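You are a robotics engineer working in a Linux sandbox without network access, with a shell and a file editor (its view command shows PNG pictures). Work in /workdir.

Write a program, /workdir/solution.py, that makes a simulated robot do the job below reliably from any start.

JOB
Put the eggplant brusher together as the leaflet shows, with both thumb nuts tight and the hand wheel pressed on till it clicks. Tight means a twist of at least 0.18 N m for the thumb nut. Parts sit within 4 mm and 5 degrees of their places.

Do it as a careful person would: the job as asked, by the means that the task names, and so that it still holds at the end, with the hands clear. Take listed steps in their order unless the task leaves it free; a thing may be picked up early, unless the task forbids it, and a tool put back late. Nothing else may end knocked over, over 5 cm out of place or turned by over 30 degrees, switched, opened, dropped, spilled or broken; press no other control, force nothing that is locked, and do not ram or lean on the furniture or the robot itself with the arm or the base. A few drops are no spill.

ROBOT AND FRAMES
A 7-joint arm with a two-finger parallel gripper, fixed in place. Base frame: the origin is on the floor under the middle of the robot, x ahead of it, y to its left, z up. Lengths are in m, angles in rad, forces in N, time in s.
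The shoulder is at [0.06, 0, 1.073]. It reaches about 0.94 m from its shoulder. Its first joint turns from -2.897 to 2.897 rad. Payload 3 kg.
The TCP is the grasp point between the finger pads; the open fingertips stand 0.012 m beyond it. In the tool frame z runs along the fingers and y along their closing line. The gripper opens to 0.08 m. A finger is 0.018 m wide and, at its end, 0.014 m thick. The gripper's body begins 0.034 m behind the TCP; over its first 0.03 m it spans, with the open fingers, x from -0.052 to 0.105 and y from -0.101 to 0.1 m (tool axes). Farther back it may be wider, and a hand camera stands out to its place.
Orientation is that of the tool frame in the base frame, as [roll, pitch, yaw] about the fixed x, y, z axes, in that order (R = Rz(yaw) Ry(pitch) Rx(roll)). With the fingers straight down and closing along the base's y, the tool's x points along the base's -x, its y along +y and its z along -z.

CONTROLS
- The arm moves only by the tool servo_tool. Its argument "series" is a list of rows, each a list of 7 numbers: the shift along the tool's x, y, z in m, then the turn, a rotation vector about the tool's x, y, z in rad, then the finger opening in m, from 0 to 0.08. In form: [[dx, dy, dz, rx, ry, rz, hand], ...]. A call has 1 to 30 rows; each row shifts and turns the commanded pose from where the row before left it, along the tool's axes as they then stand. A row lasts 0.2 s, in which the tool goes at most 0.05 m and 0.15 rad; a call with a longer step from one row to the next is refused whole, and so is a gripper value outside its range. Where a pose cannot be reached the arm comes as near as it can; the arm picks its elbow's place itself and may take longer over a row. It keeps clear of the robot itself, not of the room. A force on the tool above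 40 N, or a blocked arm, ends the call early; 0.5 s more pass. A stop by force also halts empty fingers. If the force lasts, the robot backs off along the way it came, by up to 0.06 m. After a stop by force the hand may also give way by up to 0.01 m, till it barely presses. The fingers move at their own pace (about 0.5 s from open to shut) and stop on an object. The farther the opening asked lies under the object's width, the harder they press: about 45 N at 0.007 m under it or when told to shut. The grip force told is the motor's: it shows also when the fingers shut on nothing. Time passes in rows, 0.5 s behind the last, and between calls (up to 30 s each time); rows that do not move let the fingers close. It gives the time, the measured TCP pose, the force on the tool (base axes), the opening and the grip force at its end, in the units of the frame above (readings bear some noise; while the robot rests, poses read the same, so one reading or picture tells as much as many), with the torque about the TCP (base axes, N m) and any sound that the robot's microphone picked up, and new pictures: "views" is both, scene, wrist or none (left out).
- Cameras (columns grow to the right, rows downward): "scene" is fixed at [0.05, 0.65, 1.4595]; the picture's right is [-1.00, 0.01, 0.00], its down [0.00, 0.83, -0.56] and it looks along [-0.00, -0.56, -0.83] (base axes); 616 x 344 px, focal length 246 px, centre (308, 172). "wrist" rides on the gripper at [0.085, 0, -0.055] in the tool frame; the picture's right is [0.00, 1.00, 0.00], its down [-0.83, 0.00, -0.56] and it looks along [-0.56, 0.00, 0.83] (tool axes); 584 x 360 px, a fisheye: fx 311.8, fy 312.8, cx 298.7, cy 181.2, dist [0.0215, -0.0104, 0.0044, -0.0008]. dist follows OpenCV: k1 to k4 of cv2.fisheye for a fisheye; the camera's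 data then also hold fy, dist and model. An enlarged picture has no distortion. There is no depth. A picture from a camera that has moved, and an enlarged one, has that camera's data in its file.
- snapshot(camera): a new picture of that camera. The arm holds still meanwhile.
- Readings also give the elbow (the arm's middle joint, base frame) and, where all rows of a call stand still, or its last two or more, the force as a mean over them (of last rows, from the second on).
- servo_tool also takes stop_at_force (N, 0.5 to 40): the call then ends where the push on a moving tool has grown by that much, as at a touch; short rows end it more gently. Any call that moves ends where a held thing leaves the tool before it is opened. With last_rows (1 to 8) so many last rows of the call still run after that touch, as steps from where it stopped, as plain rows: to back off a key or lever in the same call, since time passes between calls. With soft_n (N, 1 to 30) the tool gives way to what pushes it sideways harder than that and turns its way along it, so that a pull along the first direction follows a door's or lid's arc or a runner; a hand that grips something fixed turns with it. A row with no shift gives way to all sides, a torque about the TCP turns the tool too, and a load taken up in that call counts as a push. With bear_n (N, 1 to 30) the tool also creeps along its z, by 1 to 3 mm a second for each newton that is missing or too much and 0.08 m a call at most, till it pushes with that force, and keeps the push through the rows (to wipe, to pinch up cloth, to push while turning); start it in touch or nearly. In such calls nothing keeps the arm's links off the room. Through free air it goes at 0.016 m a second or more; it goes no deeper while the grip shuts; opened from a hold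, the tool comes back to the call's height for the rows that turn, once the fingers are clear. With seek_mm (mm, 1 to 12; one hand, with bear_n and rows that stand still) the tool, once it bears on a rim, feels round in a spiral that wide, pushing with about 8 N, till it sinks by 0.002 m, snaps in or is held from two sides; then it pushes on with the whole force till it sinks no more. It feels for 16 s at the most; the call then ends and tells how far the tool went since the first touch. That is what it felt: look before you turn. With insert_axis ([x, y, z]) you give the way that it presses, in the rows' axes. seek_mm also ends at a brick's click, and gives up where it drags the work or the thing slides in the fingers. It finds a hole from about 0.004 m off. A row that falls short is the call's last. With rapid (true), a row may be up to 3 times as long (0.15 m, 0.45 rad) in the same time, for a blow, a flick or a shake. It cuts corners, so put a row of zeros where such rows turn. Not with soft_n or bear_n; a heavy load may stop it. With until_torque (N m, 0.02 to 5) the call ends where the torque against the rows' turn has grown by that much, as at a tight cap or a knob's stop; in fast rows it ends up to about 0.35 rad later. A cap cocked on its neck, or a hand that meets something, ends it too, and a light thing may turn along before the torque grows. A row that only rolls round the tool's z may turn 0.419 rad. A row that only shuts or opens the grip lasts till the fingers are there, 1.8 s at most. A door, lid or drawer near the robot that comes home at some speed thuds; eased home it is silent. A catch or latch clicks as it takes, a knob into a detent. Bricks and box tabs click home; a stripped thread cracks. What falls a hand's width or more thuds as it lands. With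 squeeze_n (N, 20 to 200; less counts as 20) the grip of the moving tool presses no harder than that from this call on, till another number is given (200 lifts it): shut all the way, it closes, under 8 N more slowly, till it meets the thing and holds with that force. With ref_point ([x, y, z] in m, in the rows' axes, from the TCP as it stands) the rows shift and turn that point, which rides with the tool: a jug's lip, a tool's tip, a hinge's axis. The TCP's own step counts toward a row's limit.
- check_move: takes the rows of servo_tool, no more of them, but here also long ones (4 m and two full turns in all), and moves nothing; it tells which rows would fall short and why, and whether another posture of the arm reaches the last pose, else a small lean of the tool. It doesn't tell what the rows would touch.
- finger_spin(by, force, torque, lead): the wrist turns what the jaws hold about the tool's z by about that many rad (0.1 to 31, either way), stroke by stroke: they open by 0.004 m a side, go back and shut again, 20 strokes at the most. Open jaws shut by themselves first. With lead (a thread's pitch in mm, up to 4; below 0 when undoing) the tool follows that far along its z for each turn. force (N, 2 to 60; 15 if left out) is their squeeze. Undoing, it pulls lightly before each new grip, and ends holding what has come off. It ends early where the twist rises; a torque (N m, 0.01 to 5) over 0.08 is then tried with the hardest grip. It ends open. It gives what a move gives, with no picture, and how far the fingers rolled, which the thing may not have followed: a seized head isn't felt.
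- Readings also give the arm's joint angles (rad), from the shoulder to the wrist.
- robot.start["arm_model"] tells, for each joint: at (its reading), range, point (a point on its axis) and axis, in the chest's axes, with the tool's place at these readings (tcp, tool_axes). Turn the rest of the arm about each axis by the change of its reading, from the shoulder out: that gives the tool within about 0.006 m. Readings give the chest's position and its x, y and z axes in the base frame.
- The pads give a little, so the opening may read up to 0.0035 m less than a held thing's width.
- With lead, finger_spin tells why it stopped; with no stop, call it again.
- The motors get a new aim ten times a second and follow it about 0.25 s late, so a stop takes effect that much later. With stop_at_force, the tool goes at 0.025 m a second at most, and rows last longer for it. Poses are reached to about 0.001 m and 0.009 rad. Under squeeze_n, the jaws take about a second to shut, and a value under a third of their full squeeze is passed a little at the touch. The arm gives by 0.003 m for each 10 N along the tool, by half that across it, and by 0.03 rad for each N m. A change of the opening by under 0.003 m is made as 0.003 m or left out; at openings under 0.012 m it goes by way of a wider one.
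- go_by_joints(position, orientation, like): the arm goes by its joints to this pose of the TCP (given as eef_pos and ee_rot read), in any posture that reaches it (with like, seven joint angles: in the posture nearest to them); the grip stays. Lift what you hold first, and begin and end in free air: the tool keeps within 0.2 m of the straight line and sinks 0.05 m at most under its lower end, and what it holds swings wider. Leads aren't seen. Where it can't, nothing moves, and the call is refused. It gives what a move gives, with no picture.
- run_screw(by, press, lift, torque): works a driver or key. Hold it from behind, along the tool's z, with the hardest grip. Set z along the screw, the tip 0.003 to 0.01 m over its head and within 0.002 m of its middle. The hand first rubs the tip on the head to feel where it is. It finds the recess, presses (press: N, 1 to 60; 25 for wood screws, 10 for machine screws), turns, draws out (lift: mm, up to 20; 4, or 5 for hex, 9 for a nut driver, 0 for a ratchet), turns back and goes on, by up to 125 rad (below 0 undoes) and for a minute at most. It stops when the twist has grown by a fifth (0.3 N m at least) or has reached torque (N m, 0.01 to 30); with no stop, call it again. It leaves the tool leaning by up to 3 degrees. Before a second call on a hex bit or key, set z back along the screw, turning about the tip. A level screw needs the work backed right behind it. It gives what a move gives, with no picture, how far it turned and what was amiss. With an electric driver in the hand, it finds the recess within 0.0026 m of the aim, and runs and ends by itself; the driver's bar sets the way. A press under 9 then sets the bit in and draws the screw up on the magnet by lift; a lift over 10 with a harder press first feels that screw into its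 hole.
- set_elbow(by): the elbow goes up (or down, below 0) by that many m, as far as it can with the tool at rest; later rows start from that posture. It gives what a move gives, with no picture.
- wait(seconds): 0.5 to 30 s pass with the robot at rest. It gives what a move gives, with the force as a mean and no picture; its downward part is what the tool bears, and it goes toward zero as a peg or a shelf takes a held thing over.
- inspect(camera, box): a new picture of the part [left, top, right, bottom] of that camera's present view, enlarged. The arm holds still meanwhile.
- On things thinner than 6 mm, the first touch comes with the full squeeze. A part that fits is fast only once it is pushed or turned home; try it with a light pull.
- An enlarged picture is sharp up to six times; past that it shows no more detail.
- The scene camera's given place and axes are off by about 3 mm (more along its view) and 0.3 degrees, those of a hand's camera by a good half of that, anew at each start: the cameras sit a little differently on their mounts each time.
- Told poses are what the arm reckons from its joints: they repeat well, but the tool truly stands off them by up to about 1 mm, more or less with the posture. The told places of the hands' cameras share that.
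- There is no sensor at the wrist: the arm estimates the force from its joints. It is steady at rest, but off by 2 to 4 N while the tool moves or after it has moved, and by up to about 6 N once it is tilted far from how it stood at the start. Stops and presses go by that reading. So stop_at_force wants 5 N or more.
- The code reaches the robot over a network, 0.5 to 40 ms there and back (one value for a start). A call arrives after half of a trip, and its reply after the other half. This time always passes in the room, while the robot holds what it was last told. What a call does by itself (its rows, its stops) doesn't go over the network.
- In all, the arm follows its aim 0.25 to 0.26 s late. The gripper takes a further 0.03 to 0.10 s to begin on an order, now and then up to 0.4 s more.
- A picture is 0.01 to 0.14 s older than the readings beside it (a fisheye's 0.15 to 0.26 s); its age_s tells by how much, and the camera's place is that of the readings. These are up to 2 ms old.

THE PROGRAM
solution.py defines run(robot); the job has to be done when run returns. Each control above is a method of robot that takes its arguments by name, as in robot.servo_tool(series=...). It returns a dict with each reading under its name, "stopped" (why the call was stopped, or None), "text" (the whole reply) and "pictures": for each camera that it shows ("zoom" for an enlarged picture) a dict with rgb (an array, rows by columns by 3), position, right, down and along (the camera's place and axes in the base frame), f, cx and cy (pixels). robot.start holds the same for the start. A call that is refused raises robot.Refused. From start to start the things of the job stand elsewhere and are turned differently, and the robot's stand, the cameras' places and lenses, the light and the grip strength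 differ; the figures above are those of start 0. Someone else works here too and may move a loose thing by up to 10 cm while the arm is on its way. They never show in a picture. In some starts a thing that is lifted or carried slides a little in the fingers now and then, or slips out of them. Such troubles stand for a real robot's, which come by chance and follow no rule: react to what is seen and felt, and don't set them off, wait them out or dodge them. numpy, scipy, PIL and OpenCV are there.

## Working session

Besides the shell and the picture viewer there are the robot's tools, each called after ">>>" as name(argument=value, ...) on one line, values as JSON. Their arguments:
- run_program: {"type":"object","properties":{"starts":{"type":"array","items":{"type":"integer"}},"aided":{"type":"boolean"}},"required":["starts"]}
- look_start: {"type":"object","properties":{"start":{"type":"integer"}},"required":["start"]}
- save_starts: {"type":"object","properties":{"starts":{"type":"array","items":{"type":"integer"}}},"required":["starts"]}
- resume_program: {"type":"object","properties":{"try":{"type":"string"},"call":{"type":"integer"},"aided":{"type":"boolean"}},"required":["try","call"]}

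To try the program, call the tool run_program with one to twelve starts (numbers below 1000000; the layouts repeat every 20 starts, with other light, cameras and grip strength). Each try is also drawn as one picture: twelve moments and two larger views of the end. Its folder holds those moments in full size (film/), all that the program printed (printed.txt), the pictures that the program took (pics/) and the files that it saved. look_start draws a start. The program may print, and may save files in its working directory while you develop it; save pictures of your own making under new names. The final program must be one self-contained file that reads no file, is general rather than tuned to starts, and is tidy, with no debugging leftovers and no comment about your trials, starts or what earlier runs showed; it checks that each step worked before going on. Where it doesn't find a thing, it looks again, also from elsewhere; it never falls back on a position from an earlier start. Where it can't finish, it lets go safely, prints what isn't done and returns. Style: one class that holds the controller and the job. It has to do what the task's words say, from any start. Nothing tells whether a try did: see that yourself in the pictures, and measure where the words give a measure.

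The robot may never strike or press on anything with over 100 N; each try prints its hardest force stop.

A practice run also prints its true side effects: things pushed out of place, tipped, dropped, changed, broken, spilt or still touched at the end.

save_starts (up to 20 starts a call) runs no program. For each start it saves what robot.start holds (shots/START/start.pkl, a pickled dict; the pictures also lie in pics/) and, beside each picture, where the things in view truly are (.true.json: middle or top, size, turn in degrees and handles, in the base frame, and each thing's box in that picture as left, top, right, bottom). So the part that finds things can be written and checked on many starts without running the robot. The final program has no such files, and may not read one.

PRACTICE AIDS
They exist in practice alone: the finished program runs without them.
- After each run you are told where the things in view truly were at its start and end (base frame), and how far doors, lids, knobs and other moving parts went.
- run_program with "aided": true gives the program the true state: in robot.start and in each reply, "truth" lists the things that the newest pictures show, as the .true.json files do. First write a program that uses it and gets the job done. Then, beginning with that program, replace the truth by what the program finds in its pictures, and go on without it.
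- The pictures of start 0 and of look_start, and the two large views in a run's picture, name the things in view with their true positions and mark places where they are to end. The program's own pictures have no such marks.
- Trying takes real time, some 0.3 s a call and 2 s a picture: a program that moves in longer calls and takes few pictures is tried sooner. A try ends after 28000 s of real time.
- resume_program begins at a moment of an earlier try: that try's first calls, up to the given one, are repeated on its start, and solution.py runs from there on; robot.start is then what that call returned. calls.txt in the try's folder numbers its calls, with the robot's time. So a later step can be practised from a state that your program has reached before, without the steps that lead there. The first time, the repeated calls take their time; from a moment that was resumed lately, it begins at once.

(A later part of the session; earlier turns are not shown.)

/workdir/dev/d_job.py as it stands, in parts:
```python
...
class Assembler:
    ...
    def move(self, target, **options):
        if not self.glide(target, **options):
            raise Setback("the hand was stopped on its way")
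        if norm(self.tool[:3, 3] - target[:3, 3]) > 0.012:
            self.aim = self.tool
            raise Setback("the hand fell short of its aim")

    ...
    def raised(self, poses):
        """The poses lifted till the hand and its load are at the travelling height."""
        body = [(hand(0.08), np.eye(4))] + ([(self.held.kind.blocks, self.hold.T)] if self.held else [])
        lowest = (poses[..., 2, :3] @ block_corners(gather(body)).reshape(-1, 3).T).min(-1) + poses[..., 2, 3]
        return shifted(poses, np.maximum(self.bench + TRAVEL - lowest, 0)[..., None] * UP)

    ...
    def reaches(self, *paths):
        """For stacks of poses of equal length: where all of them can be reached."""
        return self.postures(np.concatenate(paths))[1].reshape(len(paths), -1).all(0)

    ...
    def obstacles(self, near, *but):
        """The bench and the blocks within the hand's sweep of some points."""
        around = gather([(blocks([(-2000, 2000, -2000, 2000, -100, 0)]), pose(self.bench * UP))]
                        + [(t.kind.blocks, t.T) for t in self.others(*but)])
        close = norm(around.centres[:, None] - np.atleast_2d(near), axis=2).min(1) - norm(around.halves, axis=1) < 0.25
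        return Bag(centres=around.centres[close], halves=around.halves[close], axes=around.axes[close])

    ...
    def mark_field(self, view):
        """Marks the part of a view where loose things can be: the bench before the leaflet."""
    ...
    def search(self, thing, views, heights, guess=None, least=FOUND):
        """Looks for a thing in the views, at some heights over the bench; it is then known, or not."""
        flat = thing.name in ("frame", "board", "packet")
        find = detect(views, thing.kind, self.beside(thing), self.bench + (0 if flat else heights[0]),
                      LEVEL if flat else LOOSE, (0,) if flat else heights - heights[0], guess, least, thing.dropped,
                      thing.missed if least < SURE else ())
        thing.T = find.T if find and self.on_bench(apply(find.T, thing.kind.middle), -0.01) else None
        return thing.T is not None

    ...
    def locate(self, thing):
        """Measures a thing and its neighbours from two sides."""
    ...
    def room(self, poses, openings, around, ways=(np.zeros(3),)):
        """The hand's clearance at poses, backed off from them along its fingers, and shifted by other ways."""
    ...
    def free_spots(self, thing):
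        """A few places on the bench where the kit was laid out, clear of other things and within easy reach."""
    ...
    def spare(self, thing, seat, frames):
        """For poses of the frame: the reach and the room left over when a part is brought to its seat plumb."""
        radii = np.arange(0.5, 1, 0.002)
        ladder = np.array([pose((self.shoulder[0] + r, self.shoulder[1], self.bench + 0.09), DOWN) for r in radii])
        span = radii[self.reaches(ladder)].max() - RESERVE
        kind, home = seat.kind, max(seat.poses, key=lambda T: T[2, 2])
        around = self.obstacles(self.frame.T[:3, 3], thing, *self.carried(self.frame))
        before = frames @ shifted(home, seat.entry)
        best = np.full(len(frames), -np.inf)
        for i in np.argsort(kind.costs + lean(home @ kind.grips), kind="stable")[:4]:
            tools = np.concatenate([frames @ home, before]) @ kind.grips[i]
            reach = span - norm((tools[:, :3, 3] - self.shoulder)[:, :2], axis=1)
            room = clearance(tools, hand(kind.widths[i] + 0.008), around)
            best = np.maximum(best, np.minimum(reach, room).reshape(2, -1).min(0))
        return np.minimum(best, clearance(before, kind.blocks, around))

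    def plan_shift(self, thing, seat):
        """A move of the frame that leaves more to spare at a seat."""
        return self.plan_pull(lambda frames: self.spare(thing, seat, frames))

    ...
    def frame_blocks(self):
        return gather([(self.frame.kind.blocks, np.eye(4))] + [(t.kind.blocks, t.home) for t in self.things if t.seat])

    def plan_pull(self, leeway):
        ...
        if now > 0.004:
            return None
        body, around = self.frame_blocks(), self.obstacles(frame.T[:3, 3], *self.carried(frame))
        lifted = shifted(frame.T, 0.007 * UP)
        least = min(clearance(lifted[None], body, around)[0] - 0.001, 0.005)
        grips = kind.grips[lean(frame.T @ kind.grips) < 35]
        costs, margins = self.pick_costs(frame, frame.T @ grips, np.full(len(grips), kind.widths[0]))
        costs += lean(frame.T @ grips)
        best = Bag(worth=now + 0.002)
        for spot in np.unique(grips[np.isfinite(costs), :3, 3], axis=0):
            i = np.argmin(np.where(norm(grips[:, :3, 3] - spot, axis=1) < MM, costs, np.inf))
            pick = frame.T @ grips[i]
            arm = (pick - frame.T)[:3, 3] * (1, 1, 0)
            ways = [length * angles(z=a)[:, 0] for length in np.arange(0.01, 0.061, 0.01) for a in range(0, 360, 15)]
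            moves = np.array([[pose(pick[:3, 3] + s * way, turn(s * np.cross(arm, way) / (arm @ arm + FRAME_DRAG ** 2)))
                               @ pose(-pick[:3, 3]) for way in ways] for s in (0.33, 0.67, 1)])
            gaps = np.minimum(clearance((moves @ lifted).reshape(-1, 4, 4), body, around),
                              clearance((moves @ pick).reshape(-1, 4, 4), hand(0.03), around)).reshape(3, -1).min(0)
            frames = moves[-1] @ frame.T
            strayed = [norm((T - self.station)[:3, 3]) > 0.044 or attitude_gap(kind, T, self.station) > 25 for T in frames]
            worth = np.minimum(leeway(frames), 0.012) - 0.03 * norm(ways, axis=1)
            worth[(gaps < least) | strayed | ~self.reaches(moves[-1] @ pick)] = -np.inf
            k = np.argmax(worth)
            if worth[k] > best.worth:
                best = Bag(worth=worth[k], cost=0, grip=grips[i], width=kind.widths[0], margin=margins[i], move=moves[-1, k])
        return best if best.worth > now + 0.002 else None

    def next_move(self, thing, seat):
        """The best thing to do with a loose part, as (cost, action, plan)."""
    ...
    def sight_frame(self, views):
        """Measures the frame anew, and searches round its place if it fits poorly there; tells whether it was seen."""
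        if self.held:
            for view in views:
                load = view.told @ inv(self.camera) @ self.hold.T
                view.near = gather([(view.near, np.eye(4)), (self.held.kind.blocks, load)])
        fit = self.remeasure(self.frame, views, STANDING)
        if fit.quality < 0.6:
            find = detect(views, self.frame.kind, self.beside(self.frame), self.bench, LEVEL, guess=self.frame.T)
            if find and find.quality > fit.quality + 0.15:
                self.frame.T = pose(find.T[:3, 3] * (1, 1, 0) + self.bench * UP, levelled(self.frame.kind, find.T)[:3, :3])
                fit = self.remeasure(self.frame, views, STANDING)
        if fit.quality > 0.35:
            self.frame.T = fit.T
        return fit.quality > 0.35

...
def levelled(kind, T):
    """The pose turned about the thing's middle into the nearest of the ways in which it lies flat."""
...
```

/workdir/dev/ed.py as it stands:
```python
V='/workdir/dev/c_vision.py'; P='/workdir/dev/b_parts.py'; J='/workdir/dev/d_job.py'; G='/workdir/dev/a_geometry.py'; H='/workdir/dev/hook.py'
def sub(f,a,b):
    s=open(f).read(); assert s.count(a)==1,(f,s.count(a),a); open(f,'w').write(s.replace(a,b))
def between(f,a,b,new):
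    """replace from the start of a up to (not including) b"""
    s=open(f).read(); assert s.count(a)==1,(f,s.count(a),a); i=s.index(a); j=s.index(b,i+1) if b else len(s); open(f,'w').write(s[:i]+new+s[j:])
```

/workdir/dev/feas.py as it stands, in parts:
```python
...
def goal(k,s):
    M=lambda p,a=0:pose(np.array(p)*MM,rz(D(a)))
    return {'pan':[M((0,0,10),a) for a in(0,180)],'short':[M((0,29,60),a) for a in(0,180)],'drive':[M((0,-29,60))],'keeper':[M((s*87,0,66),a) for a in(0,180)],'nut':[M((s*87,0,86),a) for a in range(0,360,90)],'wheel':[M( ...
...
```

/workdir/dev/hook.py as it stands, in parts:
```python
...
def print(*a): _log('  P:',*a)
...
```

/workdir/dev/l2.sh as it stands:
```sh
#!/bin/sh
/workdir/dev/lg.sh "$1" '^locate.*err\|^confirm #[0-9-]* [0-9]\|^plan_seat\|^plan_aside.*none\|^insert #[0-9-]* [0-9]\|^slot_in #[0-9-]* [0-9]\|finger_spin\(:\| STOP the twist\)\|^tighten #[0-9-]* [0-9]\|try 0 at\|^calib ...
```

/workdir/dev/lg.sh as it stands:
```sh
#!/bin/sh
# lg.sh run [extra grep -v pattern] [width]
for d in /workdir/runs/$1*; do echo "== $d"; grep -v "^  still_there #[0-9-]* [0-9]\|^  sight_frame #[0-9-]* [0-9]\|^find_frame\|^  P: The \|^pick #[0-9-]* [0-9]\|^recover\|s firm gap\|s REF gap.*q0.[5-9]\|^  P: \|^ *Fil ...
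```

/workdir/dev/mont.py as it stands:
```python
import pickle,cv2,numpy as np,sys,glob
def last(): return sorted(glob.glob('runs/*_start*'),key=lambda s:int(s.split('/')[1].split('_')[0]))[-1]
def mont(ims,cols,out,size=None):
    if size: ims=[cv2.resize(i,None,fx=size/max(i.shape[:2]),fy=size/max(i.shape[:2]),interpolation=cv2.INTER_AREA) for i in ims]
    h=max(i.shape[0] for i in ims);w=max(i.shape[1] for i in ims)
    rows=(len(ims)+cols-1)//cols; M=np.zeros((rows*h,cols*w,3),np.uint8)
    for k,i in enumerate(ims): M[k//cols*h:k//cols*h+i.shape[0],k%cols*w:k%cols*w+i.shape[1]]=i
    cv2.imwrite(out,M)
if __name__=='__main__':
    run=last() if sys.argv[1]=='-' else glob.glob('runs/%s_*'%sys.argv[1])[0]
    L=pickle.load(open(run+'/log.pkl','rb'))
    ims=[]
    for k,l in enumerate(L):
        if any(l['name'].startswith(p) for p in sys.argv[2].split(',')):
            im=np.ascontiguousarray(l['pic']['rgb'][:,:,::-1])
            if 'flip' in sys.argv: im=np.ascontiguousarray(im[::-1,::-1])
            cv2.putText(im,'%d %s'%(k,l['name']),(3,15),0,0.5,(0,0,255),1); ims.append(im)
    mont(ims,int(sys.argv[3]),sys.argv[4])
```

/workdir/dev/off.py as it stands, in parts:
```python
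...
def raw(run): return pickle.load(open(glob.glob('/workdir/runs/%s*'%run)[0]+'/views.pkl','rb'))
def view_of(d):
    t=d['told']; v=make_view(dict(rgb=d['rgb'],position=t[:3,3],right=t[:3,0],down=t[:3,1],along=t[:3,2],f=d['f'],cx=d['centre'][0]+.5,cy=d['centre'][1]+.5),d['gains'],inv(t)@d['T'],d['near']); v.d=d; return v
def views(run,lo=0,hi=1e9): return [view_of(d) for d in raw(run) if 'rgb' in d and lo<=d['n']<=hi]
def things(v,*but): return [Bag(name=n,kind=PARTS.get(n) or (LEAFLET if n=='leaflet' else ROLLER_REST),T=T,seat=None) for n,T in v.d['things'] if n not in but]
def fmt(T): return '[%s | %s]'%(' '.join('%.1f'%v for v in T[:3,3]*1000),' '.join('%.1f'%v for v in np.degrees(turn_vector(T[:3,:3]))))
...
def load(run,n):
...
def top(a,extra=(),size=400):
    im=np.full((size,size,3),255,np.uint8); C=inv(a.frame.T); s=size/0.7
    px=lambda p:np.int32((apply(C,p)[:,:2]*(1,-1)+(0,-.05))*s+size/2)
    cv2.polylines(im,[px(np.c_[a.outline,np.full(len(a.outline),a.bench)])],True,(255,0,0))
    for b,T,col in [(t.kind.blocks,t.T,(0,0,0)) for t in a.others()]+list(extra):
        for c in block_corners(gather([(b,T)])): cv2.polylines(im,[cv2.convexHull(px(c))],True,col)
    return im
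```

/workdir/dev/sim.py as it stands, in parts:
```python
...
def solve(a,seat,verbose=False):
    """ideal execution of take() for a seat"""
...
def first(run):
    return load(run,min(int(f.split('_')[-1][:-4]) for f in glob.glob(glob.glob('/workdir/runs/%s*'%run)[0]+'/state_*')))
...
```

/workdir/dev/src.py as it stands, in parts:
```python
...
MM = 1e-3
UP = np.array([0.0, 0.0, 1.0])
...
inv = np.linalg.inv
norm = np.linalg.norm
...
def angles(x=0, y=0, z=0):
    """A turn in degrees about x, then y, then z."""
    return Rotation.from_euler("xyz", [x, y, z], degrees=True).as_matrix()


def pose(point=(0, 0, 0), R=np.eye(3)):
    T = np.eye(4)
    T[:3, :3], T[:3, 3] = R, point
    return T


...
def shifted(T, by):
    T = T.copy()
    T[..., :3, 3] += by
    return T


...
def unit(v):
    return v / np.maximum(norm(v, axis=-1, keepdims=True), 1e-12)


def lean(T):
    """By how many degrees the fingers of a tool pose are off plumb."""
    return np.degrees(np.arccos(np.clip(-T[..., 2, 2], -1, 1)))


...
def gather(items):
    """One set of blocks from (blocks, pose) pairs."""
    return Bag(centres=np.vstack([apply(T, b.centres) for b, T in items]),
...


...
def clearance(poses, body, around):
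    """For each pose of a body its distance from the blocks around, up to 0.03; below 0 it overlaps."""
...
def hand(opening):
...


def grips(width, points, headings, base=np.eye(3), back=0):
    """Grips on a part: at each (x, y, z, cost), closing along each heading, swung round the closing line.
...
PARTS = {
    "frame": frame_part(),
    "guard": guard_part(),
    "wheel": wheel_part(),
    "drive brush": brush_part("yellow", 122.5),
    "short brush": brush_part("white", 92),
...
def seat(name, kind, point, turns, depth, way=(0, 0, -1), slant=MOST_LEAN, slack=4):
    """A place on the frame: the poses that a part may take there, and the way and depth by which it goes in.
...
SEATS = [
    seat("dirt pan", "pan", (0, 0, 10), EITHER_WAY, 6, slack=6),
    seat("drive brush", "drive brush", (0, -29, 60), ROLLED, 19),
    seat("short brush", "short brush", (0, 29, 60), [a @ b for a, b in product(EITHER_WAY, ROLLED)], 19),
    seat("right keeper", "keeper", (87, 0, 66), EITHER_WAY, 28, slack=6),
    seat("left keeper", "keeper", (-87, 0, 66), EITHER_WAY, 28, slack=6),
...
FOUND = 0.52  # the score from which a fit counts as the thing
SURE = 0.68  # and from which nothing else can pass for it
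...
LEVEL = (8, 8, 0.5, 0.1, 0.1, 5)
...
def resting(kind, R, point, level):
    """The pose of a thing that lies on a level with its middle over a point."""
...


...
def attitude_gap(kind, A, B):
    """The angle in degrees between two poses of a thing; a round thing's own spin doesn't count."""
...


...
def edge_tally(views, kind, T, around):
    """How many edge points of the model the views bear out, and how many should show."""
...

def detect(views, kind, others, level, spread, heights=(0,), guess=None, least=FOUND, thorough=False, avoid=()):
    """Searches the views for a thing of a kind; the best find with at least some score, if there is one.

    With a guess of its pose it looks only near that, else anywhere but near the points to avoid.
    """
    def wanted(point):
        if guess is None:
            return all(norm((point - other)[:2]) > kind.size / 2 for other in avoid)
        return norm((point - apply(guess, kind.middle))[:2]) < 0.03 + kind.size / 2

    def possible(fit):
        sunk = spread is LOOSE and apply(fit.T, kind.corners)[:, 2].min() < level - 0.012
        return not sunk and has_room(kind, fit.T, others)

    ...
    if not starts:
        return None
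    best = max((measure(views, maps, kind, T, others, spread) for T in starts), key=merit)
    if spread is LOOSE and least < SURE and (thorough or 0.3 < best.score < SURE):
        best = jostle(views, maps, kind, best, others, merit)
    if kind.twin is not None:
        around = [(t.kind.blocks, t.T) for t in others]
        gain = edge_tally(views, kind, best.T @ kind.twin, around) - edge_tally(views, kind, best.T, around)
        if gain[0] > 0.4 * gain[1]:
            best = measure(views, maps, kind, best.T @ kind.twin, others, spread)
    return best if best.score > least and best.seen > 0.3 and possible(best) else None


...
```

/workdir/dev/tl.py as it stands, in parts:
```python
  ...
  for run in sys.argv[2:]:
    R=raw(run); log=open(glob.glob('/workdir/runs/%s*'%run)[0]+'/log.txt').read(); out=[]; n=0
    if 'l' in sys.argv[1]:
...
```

```bash
cd /workdir && for r in 275 277 280 281 282 284 285 286 287 288 289; do dev/l2.sh 036_start$r 150; done | grep -v "SLID" | head -60; dev/lg.sh 036_start283 "" 170 | sed -n '/left thumb nut try 0/,$p' | grep -v finger_spin | head -32;  dev/lg.sh 036_start283 "" 170 | grep -n "plan_pull"
```

```text
== /workdir/runs/036_start275
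plan_drag #153-153 way [-89. 65. 0.] lean 0 cost -13
plan_drag #199-199 way [-101. 73. 0.] lean 0 cost -26
plan_aside #217-217 keeper cost 51 lean 15/15 at [ 0. -22. 20.] margin 12.0/8.0
calls 446 cpu 55
== /workdir/runs/036_start277
 remeasure #162-162 DENIED keeper f-1.08 q0.03 seen 1.00
still_there #160-162 SETBACK the keeper has been moved
--- right keeper try 1 at #164
plan_drag #164-164 way [-43. 48. 0.] lean 0 cost -34
plan_drag #210-210 way [-16. -12. 0.] lean 0 cost -42
plan_aside #260-260 nut cost 22 lean 10/8 at [-1. -1. 19.] margin 12.0/8.0
 check_hold #275-277 REF gap 24.5 [-1.7 0.2 1.0 | -0.2 -0.2 0.0] q1.00 d63
plan_aside #309-309 nut cost 19 lean 8/8 at [-1. -1. 19.] margin 12.0/8.0
 #321 servo_tool STOP stopped in row 29: the held thing left the tool; the commanded pose is now the measured one
set_down #320-321 SETBACK the nut slipped out of the fingers
--- left thumb nut try 1 at #323
calls 461 cpu 68
== /workdir/runs/036_start280
 #297 servo_tool: the tool went since the first touch: [-0.0004, -0.0002, -0.0084]
calls 397 cpu 47
== /workdir/runs/036_start281
plan_aside #39-39 pan cost 35 lean 0/0 at [-70. -20. 19.] margin 12.0/8.0
plan_pull #382-382 worth 10.4 at [-87. 61. 70.] move [17.3 -31.9 -0.1 | 0.0 -0.0 10.9]
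calls 448 cpu 58
== /workdir/runs/036_start282
plan_drag #151-151 way [-74. 82. 0.] lean 0 cost -26
plan_drag #158-158 way [20. -4. 0.] lean 0 cost 31
plan_drag #169-169 way [16. 12. 0.] lean 0 cost 31
plan_drag #169-169 way [-74. 82. 0.] lean 0 cost -26
plan_drag #176-176 way [-74. 82. 0.] lean 0 cost -30
plan_drag #187-187 way [16. 12. 0.] lean 0 cost 31
plan_drag #233-233 way [ -6. -19. 0.] lean 0 cost 26
 check_hold #298-300 REF gap 25.0 [-1.1 0.4 1.3 | -0.0 -0.8 0.0] q1.00 d66
calls 456 cpu 81
== /workdir/runs/036_start284
 #141 servo_tool: the tool went since the first touch: [-0.0008, -0.0005, 0.0]
plan_drag #152-152 way [ 54. -59. 0.] lean 0 cost 82
plan_drag #198-198 way [-47. 82. 0.] lean 0 cost -33
 check_hold #263-265 REF gap 25.7 [-0.6 -0.1 0.6 | 0.1 0.3 -0.0] q1.00 d60
plan_pull #379-379 worth 11.1 at [87. 61. 70.] move [-3.1 -16.8 0.0 | -0.0 -0.0 -8.1]
calls 444 cpu 61
== /workdir/runs/036_start285
plan_drag #149-149 way [-16. 12. 0.] lean 0 cost 65
plan_drag #195-195 way [-18. 8. 0.] lean 0 cost 106
plan_pull #213-213 worth 5.9 at [ 87. -59. 70.] move [36.1 6.4 -0.0 | 0.0 -0.0 16.8]
plan_aside #240-240 keeper cost 439 lean 0/0 at [-8. 0. 14.] margin 5.0/8.0
plan_aside #266-266 keeper cost 248 lean 45/45 at [-8. 10. 14.] margin 5.0/8.0
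 #316 servo_tool: the tool went since the first touch: [-0.001, -0.0013, -0.0239]
calls 502 cpu 59
== /workdir/runs/036_start286
plan_aside #227-227 nut cost 12 lean 1/8 at [ 0. -1. 16.] margin 12.0/8.0
 check_hold #242-244 REF gap 26.4 [-0.5 -0.1 0.7 | 0.2 -0.2 -0.0] q1.00 d57
calls 394 cpu 46
== /workdir/runs/036_start287
 check_hold #53-55 REF gap 2.5 [-0.9 0.3 1.0 | 0.0 -0.1 0.0] q1.00 d7
 #107 servo_tool: the tool went since the first touch: [-0.001, -0.0017, -0.0003]
plan_drag #157-157 way [-25. 76. 0.] lean 0 cost -33
plan_drag #203-203 way [-49. 10. 0.] lean 0 cost -39
 check_hold #268-270 REF gap 24.6 [-1.3 0.5 1.1 | 0.4 -0.4 0.0] q1.00 d60
--- left thumb nut try 0 at #364
locate #364-371 nut tilt 0.0 z -0.0 err [ 0.9 -0.5 0.2] d83
plan_seat #371-371 nut none
plan_seat #371-371 nut cost 0 lean 0/0 at [ 0. 0. 16.] margin 12.0/8.0
plan_aside #371-371 nut cost 19 lean 8/8 at [-1. 1. 19.] margin 12.0/8.0
set_down #382-391 
locate #391-398 nut tilt 0.0 z -0.0 err [ 1.2 -0.5 0.2] d88
plan_seat #398-398 nut cost 0 lean 0/0 at [ 0. 0. 16.] margin 12.0/8.0
 #421 servo_tool STOP stopped in row 3: it sank and bears again, or is held from two sides; the commanded pose is now the measured one
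 #421 servo_tool: the tool went since the first touch: [-0.0005, -0.0007, -0.0082]
insert #419-422 short 6.7 force [1.3, 0.7, 1.5]
tighten #422-427 
confirm #427-435 left thumb nut [-0.3 0.1 0.2 | 0.3 -0.4 -0.0] q0.89 f0.90 seen 1.91 d96
--- hand wheel try 0 at #435
locate #435-442 wheel tilt 0.0 z 34.8 err [ 0.2 -0.7 -0. ] d98
plan_seat #442-442 wheel none
plan_pull #442-442 worth 3.6 at [ 87. -59. 70.] move [-40.8 28.8 0.0 | -0.0 -0.0 0.7]
locate #454-462 frame tilt 0.1 z -0.0 err [0.7 0.4 0.2] d101
shift_frame #442-462 [633.8 467.4 740.2 | -0.0 -0.1 37.4]
locate #462-469 wheel tilt 0.0 z 34.8 err [ 0.2 -0.3 -0. ] d103
plan_seat #469-469 wheel none
plan_seat #469-469 wheel none
plan_seat #469-469 wheel none
plan_seat #469-469 wheel none
plan_seat #469-469 wheel none
plan_seat #469-469 wheel none
plan_seat #469-469 wheel none
plan_seat #469-469 wheel none
plan_seat #469-469 wheel none
plan_seat #469-469 wheel none
plan_seat #469-469 wheel none
plan_seat #469-469 wheel none
39:plan_pull #209-209 worth -2.4 at [ 87. -59. 70.] move [20.2 -19.9 0.0 | 0.0 -0.0 -3.4]
44:plan_pull #236-236 worth 4.9 at [-87. 61. 70.] move [8.4 -3.5 0.0 | 0.0 -0.0 -1.3]
91:plan_pull #442-442 worth 3.6 at [ 87. -59. 70.] move [-40.8 28.8 0.0 | -0.0 -0.0 0.7]
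```

```bash
cd /workdir && dev/lg.sh 036_start283 "" 170 | sed -n '/hand wheel try 0/,$p' | grep -v "plan_seat.*none\|^locate\|^set_down" | head -12; ls runs/036_start283/state*; cat > /tmp/w.py <<'E'
exec(open('dev/off.py').read())
a=load('036_start283',435); ims=[top(a)]
print('station',fmt(a.station),'now',fmt(a.frame.T), 'shoulder',a.shoulder)
w=[t for t in a.things if t.name=='wheel'][0]; seat=SEATS[7]
print(a.spare(w,seat,a.frame.T[None]))
p=a.plan_shift(w,seat); print(p.worth,fmt(p.move@a.frame.T)); a.frame.T=p.move@a.frame.T
print(a.spare(w,seat,a.frame.T[None]))
home=max(seat.poses,key=lambda T:T[2,2]); k=w.kind
around=a.obstacles(a.frame.T[:3,3],w)
for i in np.argsort(k.costs+lean(home@k.grips),kind='stable')[:6]:
    tool=a.frame.T@home@k.grips[i]; e=a.frame.T[:3,:3]@seat.entry
    print(fmt(tool),norm((tool[:3,3]-a.shoulder)[:2]),norm((tool[:3,3]+e-a.shoulder)[:2]),a.reaches(tool[None]),a.reaches(shifted(tool,e)[None]),a.reaches(a.raised(tool[None])),a.room(tool[None],np.array([.0615]),around,(0*e,e)), clearance(shifted(a.frame.T@home,e)[None],k.blocks,around))
ims.append(top(a,[(hand(.0615),shifted(tool,e),(0,0,255))]))
mont(ims,2,'v/a.png',500)
E
python3 /tmp/w.py
```

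```text
--- hand wheel try 0 at #435
plan_pull #442-442 worth 3.6 at [ 87. -59. 70.] move [-40.8 28.8 0.0 | -0.0 -0.0 0.7]
shift_frame #442-462 [633.8 467.4 740.2 | -0.0 -0.1 37.4]
plan_aside #469-469 wheel cost 1 lean 0/0 at [9. 0. 2.] margin 12.0/8.0
plan_aside #495-495 wheel cost 5 lean 8/0 at [9. 0. 2.] margin 12.0/8.0
plan_aside #521-521 wheel cost 5 lean 8/0 at [9. 0. 2.] margin 12.0/8.0
plan_aside #547-547 wheel cost 5 lean 8/0 at [9. 0. 2.] margin 12.0/8.0
plan_aside #573-573 wheel cost 4 lean 7/0 at [9. 0. 2.] margin 12.0/8.0
plan_aside #599-599 wheel cost 5 lean 8/0 at [9. 0. 2.] margin 12.0/8.0
plan_aside #625-625 wheel cost 5 lean 8/0 at [9. 0. 2.] margin 12.0/8.0
plan_aside #651-651 wheel cost 5 lean 8/0 at [9. 0. 2.] margin 12.0/8.0
plan_aside #677-677 wheel cost 5 lean 8/0 at [9. 0. 2.] margin 12.0/8.0
runs/036_start283/state_110.pkl
runs/036_start283/state_1218.pkl
runs/036_start283/state_1479.pkl
runs/036_start283/state_149.pkl
runs/036_start283/state_163.pkl
runs/036_start283/state_1740.pkl
runs/036_start283/state_202.pkl
runs/036_start283/state_32.pkl
runs/036_start283/state_321.pkl
runs/036_start283/state_364.pkl
runs/036_start283/state_435.pkl
runs/036_start283/state_696.pkl
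runs/036_start283/state_71.pkl
runs/036_start283/state_957.pkl
station [620.4 470.1 740.2 | 0.0 0.0 -138.4] now [589.9 462.9 740.1 | 0.0 0.0 -143.3] shoulder [0.0601 0.     1.073 ]
[-0.00674529]
0.0033884155404201688 [646.9 457.3 740.1 | 0.0 0.0 -137.9]
[0.00518842]
[541.0 400.7 802.0 | -168.0 -64.6 -0.0] 0.6259630566547427 0.6029818700879522 [ True] [ True] [ True] [-0.00496296] [0.00716921]
[541.0 400.7 802.0 | -64.6 168.0 0.0] 0.6259630566547427 0.6029818700879522 [ True] [ True] [ True] [-0.00496296] [0.00716921]
[541.0 400.7 802.0 | -64.6 168.0 0.0] 0.6259630566547427 0.6029818700879522 [ True] [ True] [ True] [-0.00496296] [0.00716921]
[541.0 400.7 802.0 | -168.0 -64.6 -0.0] 0.6259630566547427 0.6029818700879522 [ True] [ True] [ True] [-0.00496296] [0.00716921]
[538.0 398.0 802.0 | -168.0 -64.6 -0.0] 0.6219662286499744 0.5989852894083331 [ True] [ True] [ True] [-0.00115152] [0.00716921]
[538.0 398.0 802.0 | -64.6 168.0 0.0] 0.6219662286499744 0.5989852894083331 [ True] [ True] [ True] [-0.00115152] [0.00716921]
```

View /workdir/v/a.png

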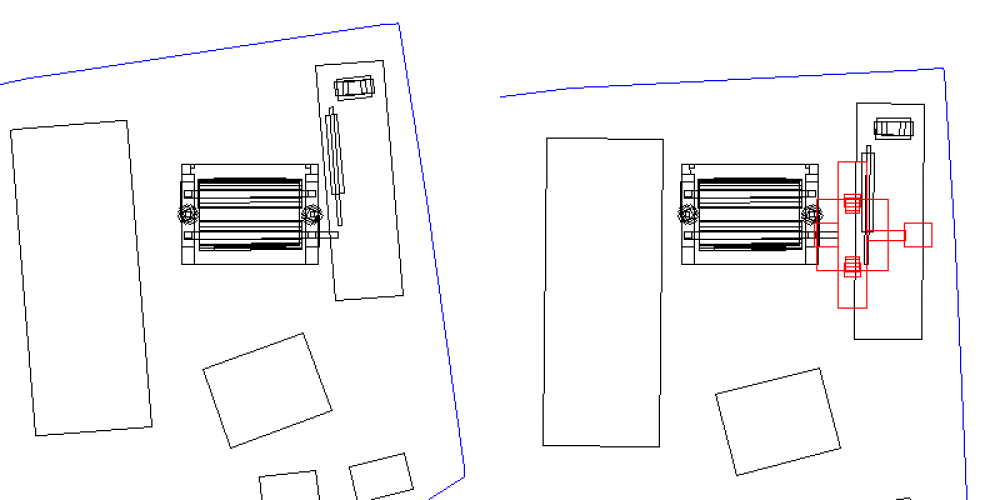

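```bash
cd /workdir && cat > /tmp/e.py <<'E'
exec(open('/workdir/dev/ed.py').read())
sub(J,'''        for i in np.argsort(kind.costs + lean(home @ kind.grips), kind="stable")[:4]:
''','''        good = np.argsort(kind.costs + 1.4 * lean(home @ kind.grips), kind="stable")[:80]
        room = self.room(home @ kind.grips[good], kind.widths[good] + 0.0036, self.frame_blocks(), (0 * UP, seat.entry))
        for i in good[room > min(room.max() - MM, 0)][:6]:
''')
sub(J,'''            strayed = [norm((T - self.station)[:3, 3]) > 0.044 or attitude_gap(kind, T, self.station) > 25 for T in frames]
''','''            strayed = [norm((T - self.station)[:3, 3]) > limit or attitude_gap(kind, T, self.station) > 25 for T in frames]
''')
sub(J,'''        best = Bag(worth=now + 0.002)
''','''        best, limit = Bag(worth=now + 0.002), 0.044 + 0.02 * max(self.tries - 2, 0)
''')
E
python3 /tmp/e.py; cat > /tmp/w.py <<'E'
exec(open('dev/off.py').read())
a=load('036_start283',435)
w=[t for t in a.things if t.name=='wheel'][0]; seat=SEATS[7]
for k in range(3):
    print('spare',a.spare(w,seat,a.frame.T[None])); c,act,p=a.next_move(w,seat); print(c,act.__name__)
    if act.__name__!='shift_frame': print(np.round(p.grip[:3,3]*1000),lean(p.goal@p.grip),p.release); break
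    print(p.worth,fmt(p.move@a.frame.T)); a.frame.T=p.move@a.frame.T
a=load('036_start283',696); print(fmt(a.frame.T))
w=[t for t in a.things if t.name=='wheel'][0]
for k in range(3):
    print('spare',a.spare(w,seat,a.frame.T[None])); c,act,p=a.next_move(w,seat); print(c,act.__name__)
    if act.__name__!='shift_frame': print(np.round(p.grip[:3,3]*1000),lean(p.goal@p.grip),p.release); break
    print(p.worth,fmt(p.move@a.frame.T)); a.frame.T=p.move@a.frame.T
E
python3 /tmp/w.py; cat dev/sim.py dev/sim2.py; dev/lg.sh 036_start283 "" 170 | sed -n '/right keeper try 0/,/right thumb/p' | grep -v "none"
```

```text
spare [-0.01122808]
1000 shift_frame
0.001739740538537754 [587.5 485.6 740.1 | 0.0 0.0 -158.3]
spare [0.00323974]
18.43481482091607 fetch
[9. 0. 2.] 16.943447532298787 0.008
[633.8 467.4 740.2 | -0.0 -0.1 37.4]
spare [-0.08332671]
2000.1974691269986 lay_aside
[9. 0. 2.] 0.0 0.008
exec(open('/workdir/dev/off.py').read())
def solve(a,seat,verbose=False):
    """ideal execution of take() for a seat"""
    loose=[t for t in a.things if t.kind is seat.kind and not t.seat and t.T is not None]; steps=[]
    for _ in range(8):
        t=min(loose,key=lambda t:a.urgency(t,seat)) if len(loose)>1 else loose[0]
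        cost,act,p=a.next_move(t,seat)
        if not p: return steps+['STUCK']
        n=act.__name__
        if n=='fetch':
            t.seat,t.home=seat,seat.poses[p.index]; return steps+['ok%.0f'%p.cost]
        if n=='shift_frame': m=inv(a.frame.T)@p.move@a.frame.T; a.frame.T=p.move@a.frame.T; steps.append('shift%s/%.0f'%(np.round(m[:2,3]*1000),np.degrees(turn_vector(m[:3,:3]))[2]))
        if n=='lay_aside': t.trail.append(apply(t.T,t.kind.middle)); t.T=resting(t.kind,levelled(t.kind,p.goal)[:3,:3],apply(p.goal,t.kind.middle),a.bench); steps.append('aside%.0f'%p.cost)
        if n=='drag': t.trail.append(apply(t.T,t.kind.middle)); t.T=shifted(t.T,p.way); steps.append('drag%.0f/%.0f'%(norm(p.way)*1000,p.cost))
    return steps+['LOOP']
def first(run):
    return load(run,min(int(f.split('_')[-1][:-4]) for f in glob.glob(glob.glob('/workdir/runs/%s*'%run)[0]+'/state_*')))
if __name__=='__main__':
    for run in sys.argv[1:]:
        a=first(run); t0=time.time(); print(run,[' '.join(solve(a,s)) for s in SEATS],'%.0fs'%(time.time()-t0),flush=True)
exec(open('/workdir/dev/sim.py').read().split("if __name__")[0])
rng=np.random.default_rng(int(sys.argv[1])); name=sys.argv[2]; N=int(sys.argv[3]); fails=[]; res=[]
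RESTS={'keeper':[np.eye(3),np.eye(3),angles(y=90),angles(y=-90),angles(y=180)],'nut':[np.eye(3),angles(y=90),angles(y=180)],'wheel':[np.eye(3),angles(y=90),angles(y=-90)],'short brush':[np.eye(3)],'drive brush':[np.eye(3)],'pan':[np.eye(3)]}
for it in range(N):
    run='025_start22%d'%rng.integers(1,7); a=first(run)
    seat=[s for s in SEATS if s.kind is PARTS[name]][0]
    for s in SEATS[:SEATS.index(seat)]:
        t=[t for t in a.things if t.kind is s.kind and not t.seat][0]; t.seat,t.home=s,max(s.poses,key=lambda T:T[2,2])
    ts=[t for t in a.things if t.kind is seat.kind]; t=ts[0]
    for o in ts[1:]: o.T=None
    while True:
        k=rng.integers(len(RESTS[name])); p=apply(a.frame.T,(rng.uniform(-.25,.25),rng.uniform(-.22,.1),0)); R=angles(z=rng.uniform(0,360))@RESTS[name][k]
        around=a.obstacles(p,t); T=resting(t.kind,R,p,a.bench)
        if (np.abs(apply(inv(a.board.T),apply(T,t.kind.corners))[:,:2])<(.165,.047)).all(): T=shifted(T,.008*UP)
        loc=apply(inv(a.frame.T),p)
        if clearance(shifted(T,.0035*UP)[None],t.kind.blocks,around)[0]>.002 and a.on_bench(apply(T,t.kind.corners),.01).all() and norm((p-a.shoulder)[:2])<.85: break
    t.T=T; r=solve(a,seat); res.append(len(r))
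    if not r[-1].startswith('ok') or len(r)>4: print(run[-3:],'rest',k,np.round(loc[:2]*1000),'yaw %.0f'%np.degrees(np.arctan2(*(inv(a.frame.T)@T)[1::-1,1])),'r %.2f'%norm((p-a.shoulder)[:2]),' '.join(r),flush=True)
print(name,np.bincount(res))
--- right keeper try 0 at #149
plan_seat #149-149 keeper cost 75 lean 30/30 at [ 0. 6. 20.] margin 12.0/8.0
plan_seat #149-149 keeper cost 7 lean 1/0 at [ 0. 0. 20.] margin 12.0/8.0
locate #149-156 keeper tilt 0.0 z -0.0 err [ 0.7 -0.8 0.2] d35
plan_seat #156-156 keeper cost 7 lean 0/0 at [ 0. 0. 20.] margin 12.0/8.0
 remeasure #161-161 DENIED keeper f-1.00 q0.00 seen 1.00
still_there #159-161 SETBACK the keeper has been moved
pick #156-161 SETBACK the keeper has been moved
--- right keeper try 1 at #163
plan_seat #163-163 keeper cost 15 lean 0/0 at [ 0. 0. 20.] margin 12.0/8.0
plan_aside #163-163 keeper cost 31 lean 1/0 at [ 0. 30. 20.] margin 12.0/8.0
plan_seat #163-163 keeper cost 7 lean 0/0 at [ 0. 0. 20.] margin 12.0/8.0
locate #163-170 keeper tilt 0.0 z -0.0 err [ 0.5 -0.2 0.2] d38
plan_seat #170-170 keeper cost 7 lean 0/0 at [ 0. 0. 20.] margin 12.0/8.0
insert #191-192 short 1.5 force [0.3, 1.7, 2.6]
confirm #195-202 right keeper [-0.2 -0.4 0.1 | 0.1 1.3 0.0] q0.93 f0.80 seen 1.78 d46
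--- left keeper try 0 at #202
locate #202-209 keeper tilt 0.0 z 7.9 err [ 1. -0.1 0.1] d48
plan_pull #209-209 worth -2.4 at [ 87. -59. 70.] move [20.2 -19.9 0.0 | 0.0 -0.0 -3.4]
locate #221-229 frame tilt 0.0 z 0.1 err [ 1. -0.3 0.4] d51
shift_frame #209-229 [597.0 468.7 740.4 | 0.0 -0.0 -141.7]
locate #229-236 keeper tilt 0.0 z 7.9 err [ 0.9 -0.2 0.1] d53
plan_pull #236-236 worth 4.9 at [-87. 61. 70.] move [8.4 -3.5 0.0 | 0.0 -0.0 -1.3]
locate #248-256 frame tilt 0.0 z -0.1 err [ 1.2 -0.6 0.2] d56
shift_frame #236-256 [590.1 463.4 740.2 | -0.0 0.0 -143.3]
locate #256-263 keeper tilt 0.0 z 7.9 err [1. 0.1 0.1] d58
plan_seat #263-263 keeper cost 8 lean 0/0 at [ 0. 0. 20.] margin 12.0/8.0
plan_aside #263-263 keeper cost 32 lean 0/0 at [ 0. 30. 20.] margin 12.0/8.0
set_down #274-282 
locate #282-289 keeper tilt 0.0 z -0.1 err [ 1.2 -0.8 0.1] d63
plan_seat #289-289 keeper cost 8 lean 0/0 at [ 0. 0. 20.] margin 12.0/8.0
insert #310-311 short 1.0 force [0.2, 0.6, 0.1]
confirm #314-321 left keeper [0.1 -0.0 0.6 | 0.7 0.3 0.1] q0.82 f0.70 seen 1.92 d71
--- right thumb nut try 0 at #321
```

```bash
cd /workdir && cat > /tmp/e.py <<'E'
exec(open('/workdir/dev/ed.py').read())
sub(V,'''def detect(views, kind, others, level, spread, heights=(0,), guess=None, least=FOUND, thorough=False, avoid=()):''',
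'''def detect(views, kind, others, level, spread, heights=(0,), guess=None, least=FOUND, thorough=False, avoid=(),
           like=None):''')
sub(V,'''    With a guess of its pose it looks only near that, else anywhere but near the points to avoid.
''','''    With a guess of its pose it looks only near that, else anywhere but near the points to avoid.
    like: an earlier pose of a thing that can't have been turned right round since.
''')
sub(V,'''        if gain[0] > 0.4 * gain[1]:
''','''        if gain[0] > 0.4 * gain[1] if like is None else attitude_gap(kind, best.T, like) > 90:
''')
sub(J,'''                      thing.missed if least < SURE else ())''','''                      thing.missed if least < SURE else (), self.station if thing is self.frame else None)''')
sub(J,'''self.bench, LEVEL, guess=self.frame.T)''','''self.bench, LEVEL, guess=self.frame.T,
                          like=self.station)''')
E
python3 /tmp/e.py; cat > /tmp/w.py <<'E'
exec(open('dev/off.py').read())
a=load('036_start283',435); vs=views('036_start283',455,462)[:2]
a.frame.T=dict(vs[0].d['things'])['frame']; print(fmt(a.frame.T))
for v in vs: a.mark_field(v)
a.look_at=lambda *x,**k:vs; a.update=lambda *x:False
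m0=measure
def measure(*x):
    f=m0(*x); print(fmt(f.T),np.round([f.score,f.filled,f.quality,f.seen],2)); return f
a.locate(a.frame); print(fmt(a.frame.T))
E
python3 /tmp/w.py; cat > /tmp/w2.py <<'E'
exec(open('dev/off.py').read())
# margin of the first twin decision on the frame, per run
import re
for run in sys.argv[1:]:
    R=raw(run); log=open(glob.glob('runs/%s*'%run)[0]+'/log.txt').read()
    lo,hi=map(int,re.findall(r'^calibrate #(\d+)-(\d+) [\d.]+s',log,re.M)[0])
    vs=[view_of(d) for d in R if 'rgb' in d and lo<d['n']<=hi]; T=[dict(d['things'])['frame'] for d in R if d['n']>hi][0]; k=PARTS['frame']
    M=[inv(d['told'])@d['T'] for d in R if d['n']>hi][0]
    for v in vs: v.T=v.told@M
    a,b=edge_tally(vs,k,T,[]),edge_tally(vs,k,T@k.twin,[]); g=b-a
    print(run[-3:],'%.0f/%.0f'%tuple(a),'%.0f'%(g[0]-.4*g[1]),end=' | ')
E
python3 /tmp/w2.py $(ls runs | grep "03[56]_")
```

```text
[639.1 464.0 739.9 | -0.0 -0.0 -142.9]
[633.8 467.4 740.2 | -0.0 -0.1 37.4] [0.85 0.84 0.76 1.77]
[633.8 467.4 740.2 | -0.0 -0.1 37.4] [0.85 0.84 0.76 1.77]
[633.8 467.4 740.2 | -0.0 -0.1 37.4] [0.85 0.84 0.76 1.77]
[658.9 486.4 740.5 | -0.0 -0.0 36.3] [0.58 0.63 0.43 1.52]
[637.2 465.1 738.3 | -0.1 -0.1 -142.1] [0.61 0.71 0.42 1.77]
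[634.2 466.9 740.0 | 0.1 -0.0 -142.5] [0.89 0.84 0.83 1.77]
[634.1 466.9 740.2 | -0.0 0.0 -142.5] [0.89 0.84 0.83 1.77]
[634.1 466.9 740.2 | -0.0 0.0 -142.5]
260 2196/2515 -203 | 262 2144/2515 -193 | 266 2044/2515 -182 | 273 1567/1814 -167 | 274 2053/2398 -204 | 275 1559/1797 -148 | 276 2064/2516 -194 | 277 2082/2463 -199 | 278 2162/2519 -181 | 279 2118/2508 -188 | 275 1568/1796 -142 | 277 2084/2462 -208 | 280 2118/2517 -197 | 281 2050/2511 -163 | 282 1563/1858 -131 | 283 2138/2488 -163 | 284 2038/2467 -171 | 285 2153/2513 -196 | 286 2149/2514 -211 | 287 2072/2517 -152 | 288 1977/2466 -189 | 289 2139/2463 -212 | 
```

```bash
cd /workdir && cat > dev/sim3.py <<'E'
exec(open('/workdir/dev/sim.py').read().split("if __name__")[0])
RUNS=['036_start28%d'%i for i in range(10)]+['031_start250','031_start251','031_start252','035_start273','035_start274','036_start275','035_start276','036_start277','035_start278','035_start279']
def turned(i,rot):
    a=first(RUNS[i]); 
    back=np.cross(UP,a.leaflet.T[:3,0]); back=unit(back*(1,1,0)); base=np.degrees(np.arctan2(back[1],back[0]))-90
    yaw=np.degrees(np.arctan2(a.frame.T[1,0],a.frame.T[0,0])); rel=(yaw-base+45)%90-45
    a.frame.T=pose(a.frame.T[:3,3],angles(z=base+rel+rot)); 
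    for t in a.things[3:]:
        if t.T is not None and clearance(shifted(t.T,.003*UP)[None],t.kind.blocks,gather([(a.frame.kind.blocks,a.frame.T)]))[0]<.003:
            t.T=resting(t.kind,levelled(t.kind,t.T)[:3,:3],a.free_spots(t)[0],a.bench)
    for k in range(20):
        if clearance(shifted(a.frame.T,.003*UP)[None],a.frame.kind.blocks,gather([(t.kind.blocks,t.T) for t in (a.board,a.guard)]))[0]>.004: break
        a.frame.T=shifted(a.frame.T,.003*back)
    a.station=a.frame.T; return a
if __name__=='__main__':
    rot=int(sys.argv[1]); lo=int(sys.argv[2]) if len(sys.argv)>2 else 0
    for i in (map(int,sys.argv[2:]) if len(sys.argv)>2 else range(20)):
        a=turned(i,rot); r=norm((a.frame.T[:3,3]-a.shoulder)[:2]); out=[]
        for s in SEATS:
            for a.tries in (0,3,4,5):
                x=solve(a,s)
                if x[-1].startswith('ok'): break
                for t in a.things: t.trail=[]
            if not x[-1].startswith('ok'): out.append('FAIL '+s.name+' '+' '.join(x[-2:])); break
            if a.tries or any('shift' in y for y in x): out.append('%s(t%d): %s'%(s.name,a.tries,' '.join(x)))
        print(rot,i,'r%.3f'%r,'moved %.0f/%.0f'%(norm((a.frame.T-a.station)[:3,3])*1000,attitude_gap(a.frame.kind,a.frame.T,a.station)),out,flush=True)
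E
(timeout 560 python3 dev/sim3.py 90 > /tmp/a.txt 2>&1 & timeout 560 python3 dev/sim3.py 270 > /tmp/b.txt 2>&1; wait); cut -c1-190 /tmp/a.txt /tmp/b.txt
```

```text
(no output)
```

```bash
cd /workdir && cat /tmp/a.txt /tmp/b.txt; cat > /tmp/w.py <<'E'
exec(open('/workdir/dev/sim3.py').read().split("if __name__")[0])
a=turned(0,90); print('turned',flush=True)
for s in SEATS:
    t0=time.time(); print(s.name,solve(a,s),round(time.time()-t0),flush=True)
E
timeout 250 python3 /tmp/w.py; uptime; free -m
```

```text
 09:34:22 up  7:43,  0 users,  load average: 1.93, 1.76, 1.09
               total        used        free      shared  buff/cache   available
Mem:            3984         353        3403          13         477        3631
Swap:              0           0           0Traceback (most recent call last):
  File "/tmp/w.py", line 1, in <module>
    exec(open('/workdir/dev/sim3.py').read().split("if __name__")[0])
    ~~~~^^^^^^^^^^^^^^^^^^^^^^^^^^^^^^^^^^^^^^^^^^^^^^^^^^^^^^^^^^^^^
  File "<string>", line 1
    exec(open('/workdir/dev/sim.py').read().split("
                                                  ^
SyntaxError: unterminated string literal (detected at line 1)
```

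```bash
cd /workdir && cat > /tmp/w.py <<'E'
exec(open('/workdir/dev/sim3.py').read().rsplit("if __name__",1)[0])
a=turned(0,90); print('turned',flush=True)
for s in SEATS[:7]:
    t0=time.time(); print(s.name,solve(a,s),round(time.time()-t0),flush=True)
w=[t for t in a.things if t.name=='wheel'][0]; s=SEATS[7]
for f,x in ((a.plan_seat,s),(a.plan_shift,s),(a.plan_drag,True),(a.plan_retreat,s)):
    t0=time.time(); print(f.__name__,f(w,x) is not None,round(time.time()-t0,1),flush=True)
print(a.spare(w,s,a.frame.T[None]))
mont([top(a)],1,'v/a.png',500)
E
export OMP_NUM_THREADS=1 OPENBLAS_NUM_THREADS=1; timeout 250 python3 /tmp/w.py
```

```text
turned
dirt pan ['ok10'] 1
drive brush ['ok2'] 1
short brush ['ok15'] 1
```

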